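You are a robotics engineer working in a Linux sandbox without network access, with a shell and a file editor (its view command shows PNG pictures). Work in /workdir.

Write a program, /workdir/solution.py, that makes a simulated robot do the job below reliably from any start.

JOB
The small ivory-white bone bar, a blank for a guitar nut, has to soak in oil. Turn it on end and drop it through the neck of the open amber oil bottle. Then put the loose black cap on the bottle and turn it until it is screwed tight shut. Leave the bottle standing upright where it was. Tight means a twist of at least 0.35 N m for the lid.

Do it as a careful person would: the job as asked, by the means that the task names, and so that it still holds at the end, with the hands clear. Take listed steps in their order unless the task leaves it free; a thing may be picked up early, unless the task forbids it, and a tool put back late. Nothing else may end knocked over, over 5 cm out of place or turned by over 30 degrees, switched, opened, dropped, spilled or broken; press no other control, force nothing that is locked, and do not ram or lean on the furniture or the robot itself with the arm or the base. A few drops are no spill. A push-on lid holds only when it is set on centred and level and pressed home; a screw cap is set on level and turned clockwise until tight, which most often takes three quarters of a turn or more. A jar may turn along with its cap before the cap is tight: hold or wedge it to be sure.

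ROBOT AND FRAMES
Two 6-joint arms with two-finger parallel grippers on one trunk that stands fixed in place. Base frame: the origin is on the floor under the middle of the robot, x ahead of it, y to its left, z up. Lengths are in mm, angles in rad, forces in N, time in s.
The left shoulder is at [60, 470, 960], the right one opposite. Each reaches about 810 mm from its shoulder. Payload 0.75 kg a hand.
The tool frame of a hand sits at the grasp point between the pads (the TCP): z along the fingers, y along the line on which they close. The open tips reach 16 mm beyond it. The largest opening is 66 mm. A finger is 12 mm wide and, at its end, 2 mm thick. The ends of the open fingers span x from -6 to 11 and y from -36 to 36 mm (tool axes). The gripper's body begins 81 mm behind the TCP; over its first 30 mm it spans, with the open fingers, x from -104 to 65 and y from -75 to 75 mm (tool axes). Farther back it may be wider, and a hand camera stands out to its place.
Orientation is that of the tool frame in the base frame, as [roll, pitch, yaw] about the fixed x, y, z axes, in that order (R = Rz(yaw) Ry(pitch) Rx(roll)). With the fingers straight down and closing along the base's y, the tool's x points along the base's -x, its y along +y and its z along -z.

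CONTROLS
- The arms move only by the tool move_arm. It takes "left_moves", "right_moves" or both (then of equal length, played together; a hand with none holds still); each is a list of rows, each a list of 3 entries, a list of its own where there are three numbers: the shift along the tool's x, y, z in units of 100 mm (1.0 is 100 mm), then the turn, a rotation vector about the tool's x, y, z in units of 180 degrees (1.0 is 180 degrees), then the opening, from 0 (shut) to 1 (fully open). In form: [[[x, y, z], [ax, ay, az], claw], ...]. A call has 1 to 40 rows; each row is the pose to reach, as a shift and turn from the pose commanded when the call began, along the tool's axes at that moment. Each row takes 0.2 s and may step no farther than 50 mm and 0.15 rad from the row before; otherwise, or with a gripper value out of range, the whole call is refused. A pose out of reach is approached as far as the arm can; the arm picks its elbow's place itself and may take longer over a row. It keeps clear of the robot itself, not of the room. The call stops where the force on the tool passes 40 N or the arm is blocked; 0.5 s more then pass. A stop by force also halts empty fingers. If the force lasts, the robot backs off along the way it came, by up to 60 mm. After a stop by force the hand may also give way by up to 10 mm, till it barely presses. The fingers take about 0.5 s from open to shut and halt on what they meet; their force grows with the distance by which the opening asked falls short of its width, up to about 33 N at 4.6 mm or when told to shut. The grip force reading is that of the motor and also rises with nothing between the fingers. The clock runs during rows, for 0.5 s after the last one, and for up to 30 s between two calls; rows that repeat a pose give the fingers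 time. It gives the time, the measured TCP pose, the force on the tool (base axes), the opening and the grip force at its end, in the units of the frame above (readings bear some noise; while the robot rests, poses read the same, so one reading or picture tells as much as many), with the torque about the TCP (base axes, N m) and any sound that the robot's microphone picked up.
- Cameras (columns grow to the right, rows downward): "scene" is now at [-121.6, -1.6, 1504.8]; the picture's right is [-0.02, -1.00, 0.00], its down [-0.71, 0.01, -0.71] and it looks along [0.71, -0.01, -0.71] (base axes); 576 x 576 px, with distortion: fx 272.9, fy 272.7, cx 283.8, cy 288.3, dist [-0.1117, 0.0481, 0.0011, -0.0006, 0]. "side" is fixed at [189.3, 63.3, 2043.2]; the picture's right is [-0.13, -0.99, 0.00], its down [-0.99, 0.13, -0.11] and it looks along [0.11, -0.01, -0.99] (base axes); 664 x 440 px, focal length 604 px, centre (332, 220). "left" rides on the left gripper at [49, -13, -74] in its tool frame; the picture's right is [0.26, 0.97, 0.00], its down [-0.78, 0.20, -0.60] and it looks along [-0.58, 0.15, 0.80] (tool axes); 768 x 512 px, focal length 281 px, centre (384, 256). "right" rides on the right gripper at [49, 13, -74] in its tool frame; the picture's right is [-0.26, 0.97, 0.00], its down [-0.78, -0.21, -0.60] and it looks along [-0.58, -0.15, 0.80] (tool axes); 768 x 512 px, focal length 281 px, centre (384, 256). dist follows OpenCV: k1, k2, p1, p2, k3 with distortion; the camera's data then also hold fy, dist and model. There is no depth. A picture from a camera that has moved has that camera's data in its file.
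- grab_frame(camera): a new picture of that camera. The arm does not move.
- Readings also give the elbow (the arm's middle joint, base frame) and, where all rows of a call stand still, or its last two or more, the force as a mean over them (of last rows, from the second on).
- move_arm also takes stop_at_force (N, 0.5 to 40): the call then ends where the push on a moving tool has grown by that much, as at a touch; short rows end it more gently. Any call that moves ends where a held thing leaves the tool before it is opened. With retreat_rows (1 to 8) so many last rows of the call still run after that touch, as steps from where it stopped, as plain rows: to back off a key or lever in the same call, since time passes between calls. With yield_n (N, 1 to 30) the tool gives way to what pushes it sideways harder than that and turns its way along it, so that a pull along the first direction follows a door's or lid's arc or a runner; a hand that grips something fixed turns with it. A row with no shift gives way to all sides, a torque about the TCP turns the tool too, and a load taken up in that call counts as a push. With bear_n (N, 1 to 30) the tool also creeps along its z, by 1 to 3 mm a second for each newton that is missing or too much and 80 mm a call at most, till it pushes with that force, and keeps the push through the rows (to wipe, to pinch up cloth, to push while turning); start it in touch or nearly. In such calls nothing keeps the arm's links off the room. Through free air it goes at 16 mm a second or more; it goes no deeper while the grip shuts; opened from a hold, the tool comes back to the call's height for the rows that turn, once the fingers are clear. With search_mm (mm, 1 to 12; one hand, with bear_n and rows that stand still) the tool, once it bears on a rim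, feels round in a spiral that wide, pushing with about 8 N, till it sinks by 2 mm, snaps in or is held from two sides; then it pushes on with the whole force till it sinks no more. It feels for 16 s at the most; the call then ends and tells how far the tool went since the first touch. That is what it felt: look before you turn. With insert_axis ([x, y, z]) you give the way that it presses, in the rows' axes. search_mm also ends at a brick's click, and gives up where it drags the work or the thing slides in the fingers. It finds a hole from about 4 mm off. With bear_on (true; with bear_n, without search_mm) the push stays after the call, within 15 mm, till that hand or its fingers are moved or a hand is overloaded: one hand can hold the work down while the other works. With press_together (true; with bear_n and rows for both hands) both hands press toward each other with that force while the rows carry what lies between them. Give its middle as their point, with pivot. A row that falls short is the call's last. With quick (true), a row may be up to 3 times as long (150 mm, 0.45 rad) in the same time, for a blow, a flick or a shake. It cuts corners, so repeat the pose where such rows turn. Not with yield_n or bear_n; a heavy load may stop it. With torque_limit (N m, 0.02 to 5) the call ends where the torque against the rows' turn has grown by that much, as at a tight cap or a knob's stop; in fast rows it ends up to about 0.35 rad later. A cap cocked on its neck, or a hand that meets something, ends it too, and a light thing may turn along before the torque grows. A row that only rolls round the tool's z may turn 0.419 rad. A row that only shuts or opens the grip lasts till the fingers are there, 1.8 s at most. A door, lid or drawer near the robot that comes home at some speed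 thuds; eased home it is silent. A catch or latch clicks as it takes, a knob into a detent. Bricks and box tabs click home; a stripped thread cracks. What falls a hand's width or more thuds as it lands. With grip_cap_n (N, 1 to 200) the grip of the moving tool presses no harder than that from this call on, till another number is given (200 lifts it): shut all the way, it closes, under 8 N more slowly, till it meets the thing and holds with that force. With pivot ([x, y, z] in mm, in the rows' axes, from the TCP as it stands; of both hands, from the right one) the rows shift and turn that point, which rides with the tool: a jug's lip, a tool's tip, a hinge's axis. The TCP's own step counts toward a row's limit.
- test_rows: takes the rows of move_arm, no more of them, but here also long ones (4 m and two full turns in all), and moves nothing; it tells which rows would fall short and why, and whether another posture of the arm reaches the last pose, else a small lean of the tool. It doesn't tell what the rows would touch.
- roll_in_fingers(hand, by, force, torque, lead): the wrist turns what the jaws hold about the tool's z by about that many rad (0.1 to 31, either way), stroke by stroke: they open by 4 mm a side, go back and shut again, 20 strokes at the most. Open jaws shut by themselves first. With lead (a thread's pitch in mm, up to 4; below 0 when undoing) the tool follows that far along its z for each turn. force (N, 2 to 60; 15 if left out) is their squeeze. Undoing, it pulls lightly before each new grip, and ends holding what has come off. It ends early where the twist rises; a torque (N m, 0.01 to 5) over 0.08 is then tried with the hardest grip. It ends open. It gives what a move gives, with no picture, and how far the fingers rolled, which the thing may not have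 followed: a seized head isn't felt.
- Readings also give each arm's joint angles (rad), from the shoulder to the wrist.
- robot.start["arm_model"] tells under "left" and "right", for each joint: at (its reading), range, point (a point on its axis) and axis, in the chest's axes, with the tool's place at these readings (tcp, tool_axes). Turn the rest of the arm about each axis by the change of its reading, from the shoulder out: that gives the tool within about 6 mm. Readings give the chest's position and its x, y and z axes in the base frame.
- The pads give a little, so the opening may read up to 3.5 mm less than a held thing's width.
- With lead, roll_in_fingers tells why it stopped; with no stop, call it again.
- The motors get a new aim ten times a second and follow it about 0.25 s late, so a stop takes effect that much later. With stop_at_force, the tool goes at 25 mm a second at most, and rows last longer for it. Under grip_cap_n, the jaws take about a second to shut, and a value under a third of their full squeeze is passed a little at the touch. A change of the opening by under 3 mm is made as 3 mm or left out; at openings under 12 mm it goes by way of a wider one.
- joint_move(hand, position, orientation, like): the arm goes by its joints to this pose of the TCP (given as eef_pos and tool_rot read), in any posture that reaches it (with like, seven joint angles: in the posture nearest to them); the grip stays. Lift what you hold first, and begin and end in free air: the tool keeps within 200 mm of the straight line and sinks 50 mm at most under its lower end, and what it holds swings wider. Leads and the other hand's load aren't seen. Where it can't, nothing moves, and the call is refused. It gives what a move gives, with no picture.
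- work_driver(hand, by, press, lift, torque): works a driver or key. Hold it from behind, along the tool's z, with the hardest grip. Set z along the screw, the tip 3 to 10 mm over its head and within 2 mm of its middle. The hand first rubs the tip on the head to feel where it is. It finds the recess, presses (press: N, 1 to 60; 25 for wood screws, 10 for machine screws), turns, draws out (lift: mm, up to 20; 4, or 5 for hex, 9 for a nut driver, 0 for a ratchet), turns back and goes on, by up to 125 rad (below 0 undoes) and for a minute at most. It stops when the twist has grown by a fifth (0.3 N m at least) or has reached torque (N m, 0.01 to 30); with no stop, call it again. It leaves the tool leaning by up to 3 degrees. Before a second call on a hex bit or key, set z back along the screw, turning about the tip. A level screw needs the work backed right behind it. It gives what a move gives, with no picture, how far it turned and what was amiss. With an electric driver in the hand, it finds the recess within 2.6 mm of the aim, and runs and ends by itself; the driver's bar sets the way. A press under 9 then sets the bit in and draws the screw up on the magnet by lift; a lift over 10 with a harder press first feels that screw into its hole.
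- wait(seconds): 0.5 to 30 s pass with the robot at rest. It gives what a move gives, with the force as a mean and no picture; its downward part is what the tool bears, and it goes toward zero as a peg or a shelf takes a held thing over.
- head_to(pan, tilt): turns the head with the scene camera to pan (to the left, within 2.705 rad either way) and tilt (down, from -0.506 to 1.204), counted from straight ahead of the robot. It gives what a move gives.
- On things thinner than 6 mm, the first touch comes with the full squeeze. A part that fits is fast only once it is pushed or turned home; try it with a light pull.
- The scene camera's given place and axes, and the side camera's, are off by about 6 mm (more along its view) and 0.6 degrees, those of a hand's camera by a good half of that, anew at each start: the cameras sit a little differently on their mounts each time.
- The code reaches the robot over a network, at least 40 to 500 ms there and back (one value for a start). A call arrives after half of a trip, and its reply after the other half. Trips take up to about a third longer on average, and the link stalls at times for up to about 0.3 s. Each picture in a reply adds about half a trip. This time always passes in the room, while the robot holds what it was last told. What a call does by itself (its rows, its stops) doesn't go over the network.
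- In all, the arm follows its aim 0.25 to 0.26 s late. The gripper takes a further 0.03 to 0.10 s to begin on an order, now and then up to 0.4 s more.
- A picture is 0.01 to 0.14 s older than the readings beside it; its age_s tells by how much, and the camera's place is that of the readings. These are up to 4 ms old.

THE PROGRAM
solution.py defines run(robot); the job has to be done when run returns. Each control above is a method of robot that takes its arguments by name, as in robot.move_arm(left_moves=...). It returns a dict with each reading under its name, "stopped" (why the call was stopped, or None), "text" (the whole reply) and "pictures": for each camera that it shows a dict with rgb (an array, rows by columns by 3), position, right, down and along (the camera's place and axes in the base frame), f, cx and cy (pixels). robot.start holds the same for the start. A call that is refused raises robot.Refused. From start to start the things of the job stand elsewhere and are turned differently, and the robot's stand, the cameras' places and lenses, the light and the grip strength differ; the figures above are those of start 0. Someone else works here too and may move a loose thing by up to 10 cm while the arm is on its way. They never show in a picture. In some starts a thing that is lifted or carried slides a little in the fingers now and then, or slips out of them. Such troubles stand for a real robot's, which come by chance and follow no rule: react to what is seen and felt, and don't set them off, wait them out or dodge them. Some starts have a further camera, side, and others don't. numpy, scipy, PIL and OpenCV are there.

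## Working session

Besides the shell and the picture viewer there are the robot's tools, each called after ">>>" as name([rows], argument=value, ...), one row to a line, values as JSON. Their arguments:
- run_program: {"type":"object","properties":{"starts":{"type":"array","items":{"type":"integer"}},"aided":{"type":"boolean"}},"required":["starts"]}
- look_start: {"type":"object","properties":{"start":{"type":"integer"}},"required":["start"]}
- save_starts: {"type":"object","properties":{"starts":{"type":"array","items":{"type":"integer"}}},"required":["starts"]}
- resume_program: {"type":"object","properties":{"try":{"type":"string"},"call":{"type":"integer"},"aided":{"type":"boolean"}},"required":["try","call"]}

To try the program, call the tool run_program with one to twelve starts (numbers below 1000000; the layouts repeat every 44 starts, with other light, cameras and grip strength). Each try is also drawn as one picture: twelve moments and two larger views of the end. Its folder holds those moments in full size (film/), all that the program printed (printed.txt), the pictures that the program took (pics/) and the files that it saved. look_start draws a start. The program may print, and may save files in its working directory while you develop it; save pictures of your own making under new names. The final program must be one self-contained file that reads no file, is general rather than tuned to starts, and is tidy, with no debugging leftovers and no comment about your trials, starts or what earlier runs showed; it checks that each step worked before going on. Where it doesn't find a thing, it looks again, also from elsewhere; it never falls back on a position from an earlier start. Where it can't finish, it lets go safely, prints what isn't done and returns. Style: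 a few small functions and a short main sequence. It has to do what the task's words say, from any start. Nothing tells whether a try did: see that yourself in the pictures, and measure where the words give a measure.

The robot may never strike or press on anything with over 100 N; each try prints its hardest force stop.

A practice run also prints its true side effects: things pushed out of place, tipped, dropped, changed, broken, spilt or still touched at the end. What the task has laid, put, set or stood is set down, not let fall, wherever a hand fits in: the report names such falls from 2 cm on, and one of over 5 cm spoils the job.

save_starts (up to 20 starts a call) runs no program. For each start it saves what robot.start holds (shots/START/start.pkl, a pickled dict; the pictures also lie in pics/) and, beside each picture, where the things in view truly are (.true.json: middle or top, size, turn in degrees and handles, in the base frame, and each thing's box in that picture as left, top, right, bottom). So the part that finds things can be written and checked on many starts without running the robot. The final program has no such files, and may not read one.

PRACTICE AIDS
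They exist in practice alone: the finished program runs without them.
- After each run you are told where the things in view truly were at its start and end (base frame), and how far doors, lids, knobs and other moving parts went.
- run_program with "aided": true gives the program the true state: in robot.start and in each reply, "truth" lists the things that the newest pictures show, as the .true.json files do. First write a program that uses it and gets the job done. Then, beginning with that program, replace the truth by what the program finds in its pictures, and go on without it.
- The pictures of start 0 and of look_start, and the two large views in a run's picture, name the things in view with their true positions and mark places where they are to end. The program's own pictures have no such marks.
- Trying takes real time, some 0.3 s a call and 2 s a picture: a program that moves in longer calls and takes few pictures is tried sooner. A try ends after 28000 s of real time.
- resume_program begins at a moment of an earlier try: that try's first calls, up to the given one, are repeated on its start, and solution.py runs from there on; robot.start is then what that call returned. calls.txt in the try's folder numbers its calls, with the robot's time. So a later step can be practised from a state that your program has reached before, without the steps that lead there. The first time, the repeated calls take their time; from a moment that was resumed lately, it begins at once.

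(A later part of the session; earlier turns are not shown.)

View /workdir/pics/m2.png

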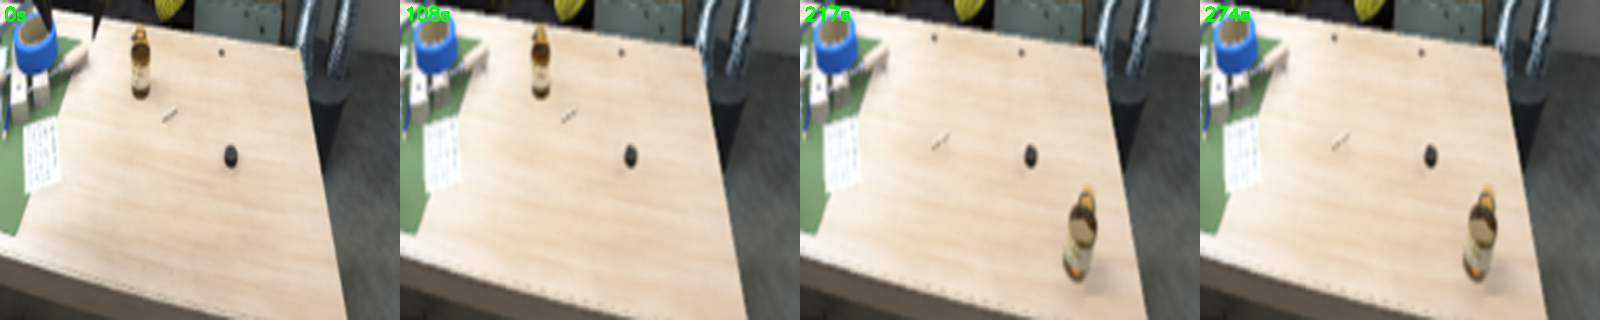

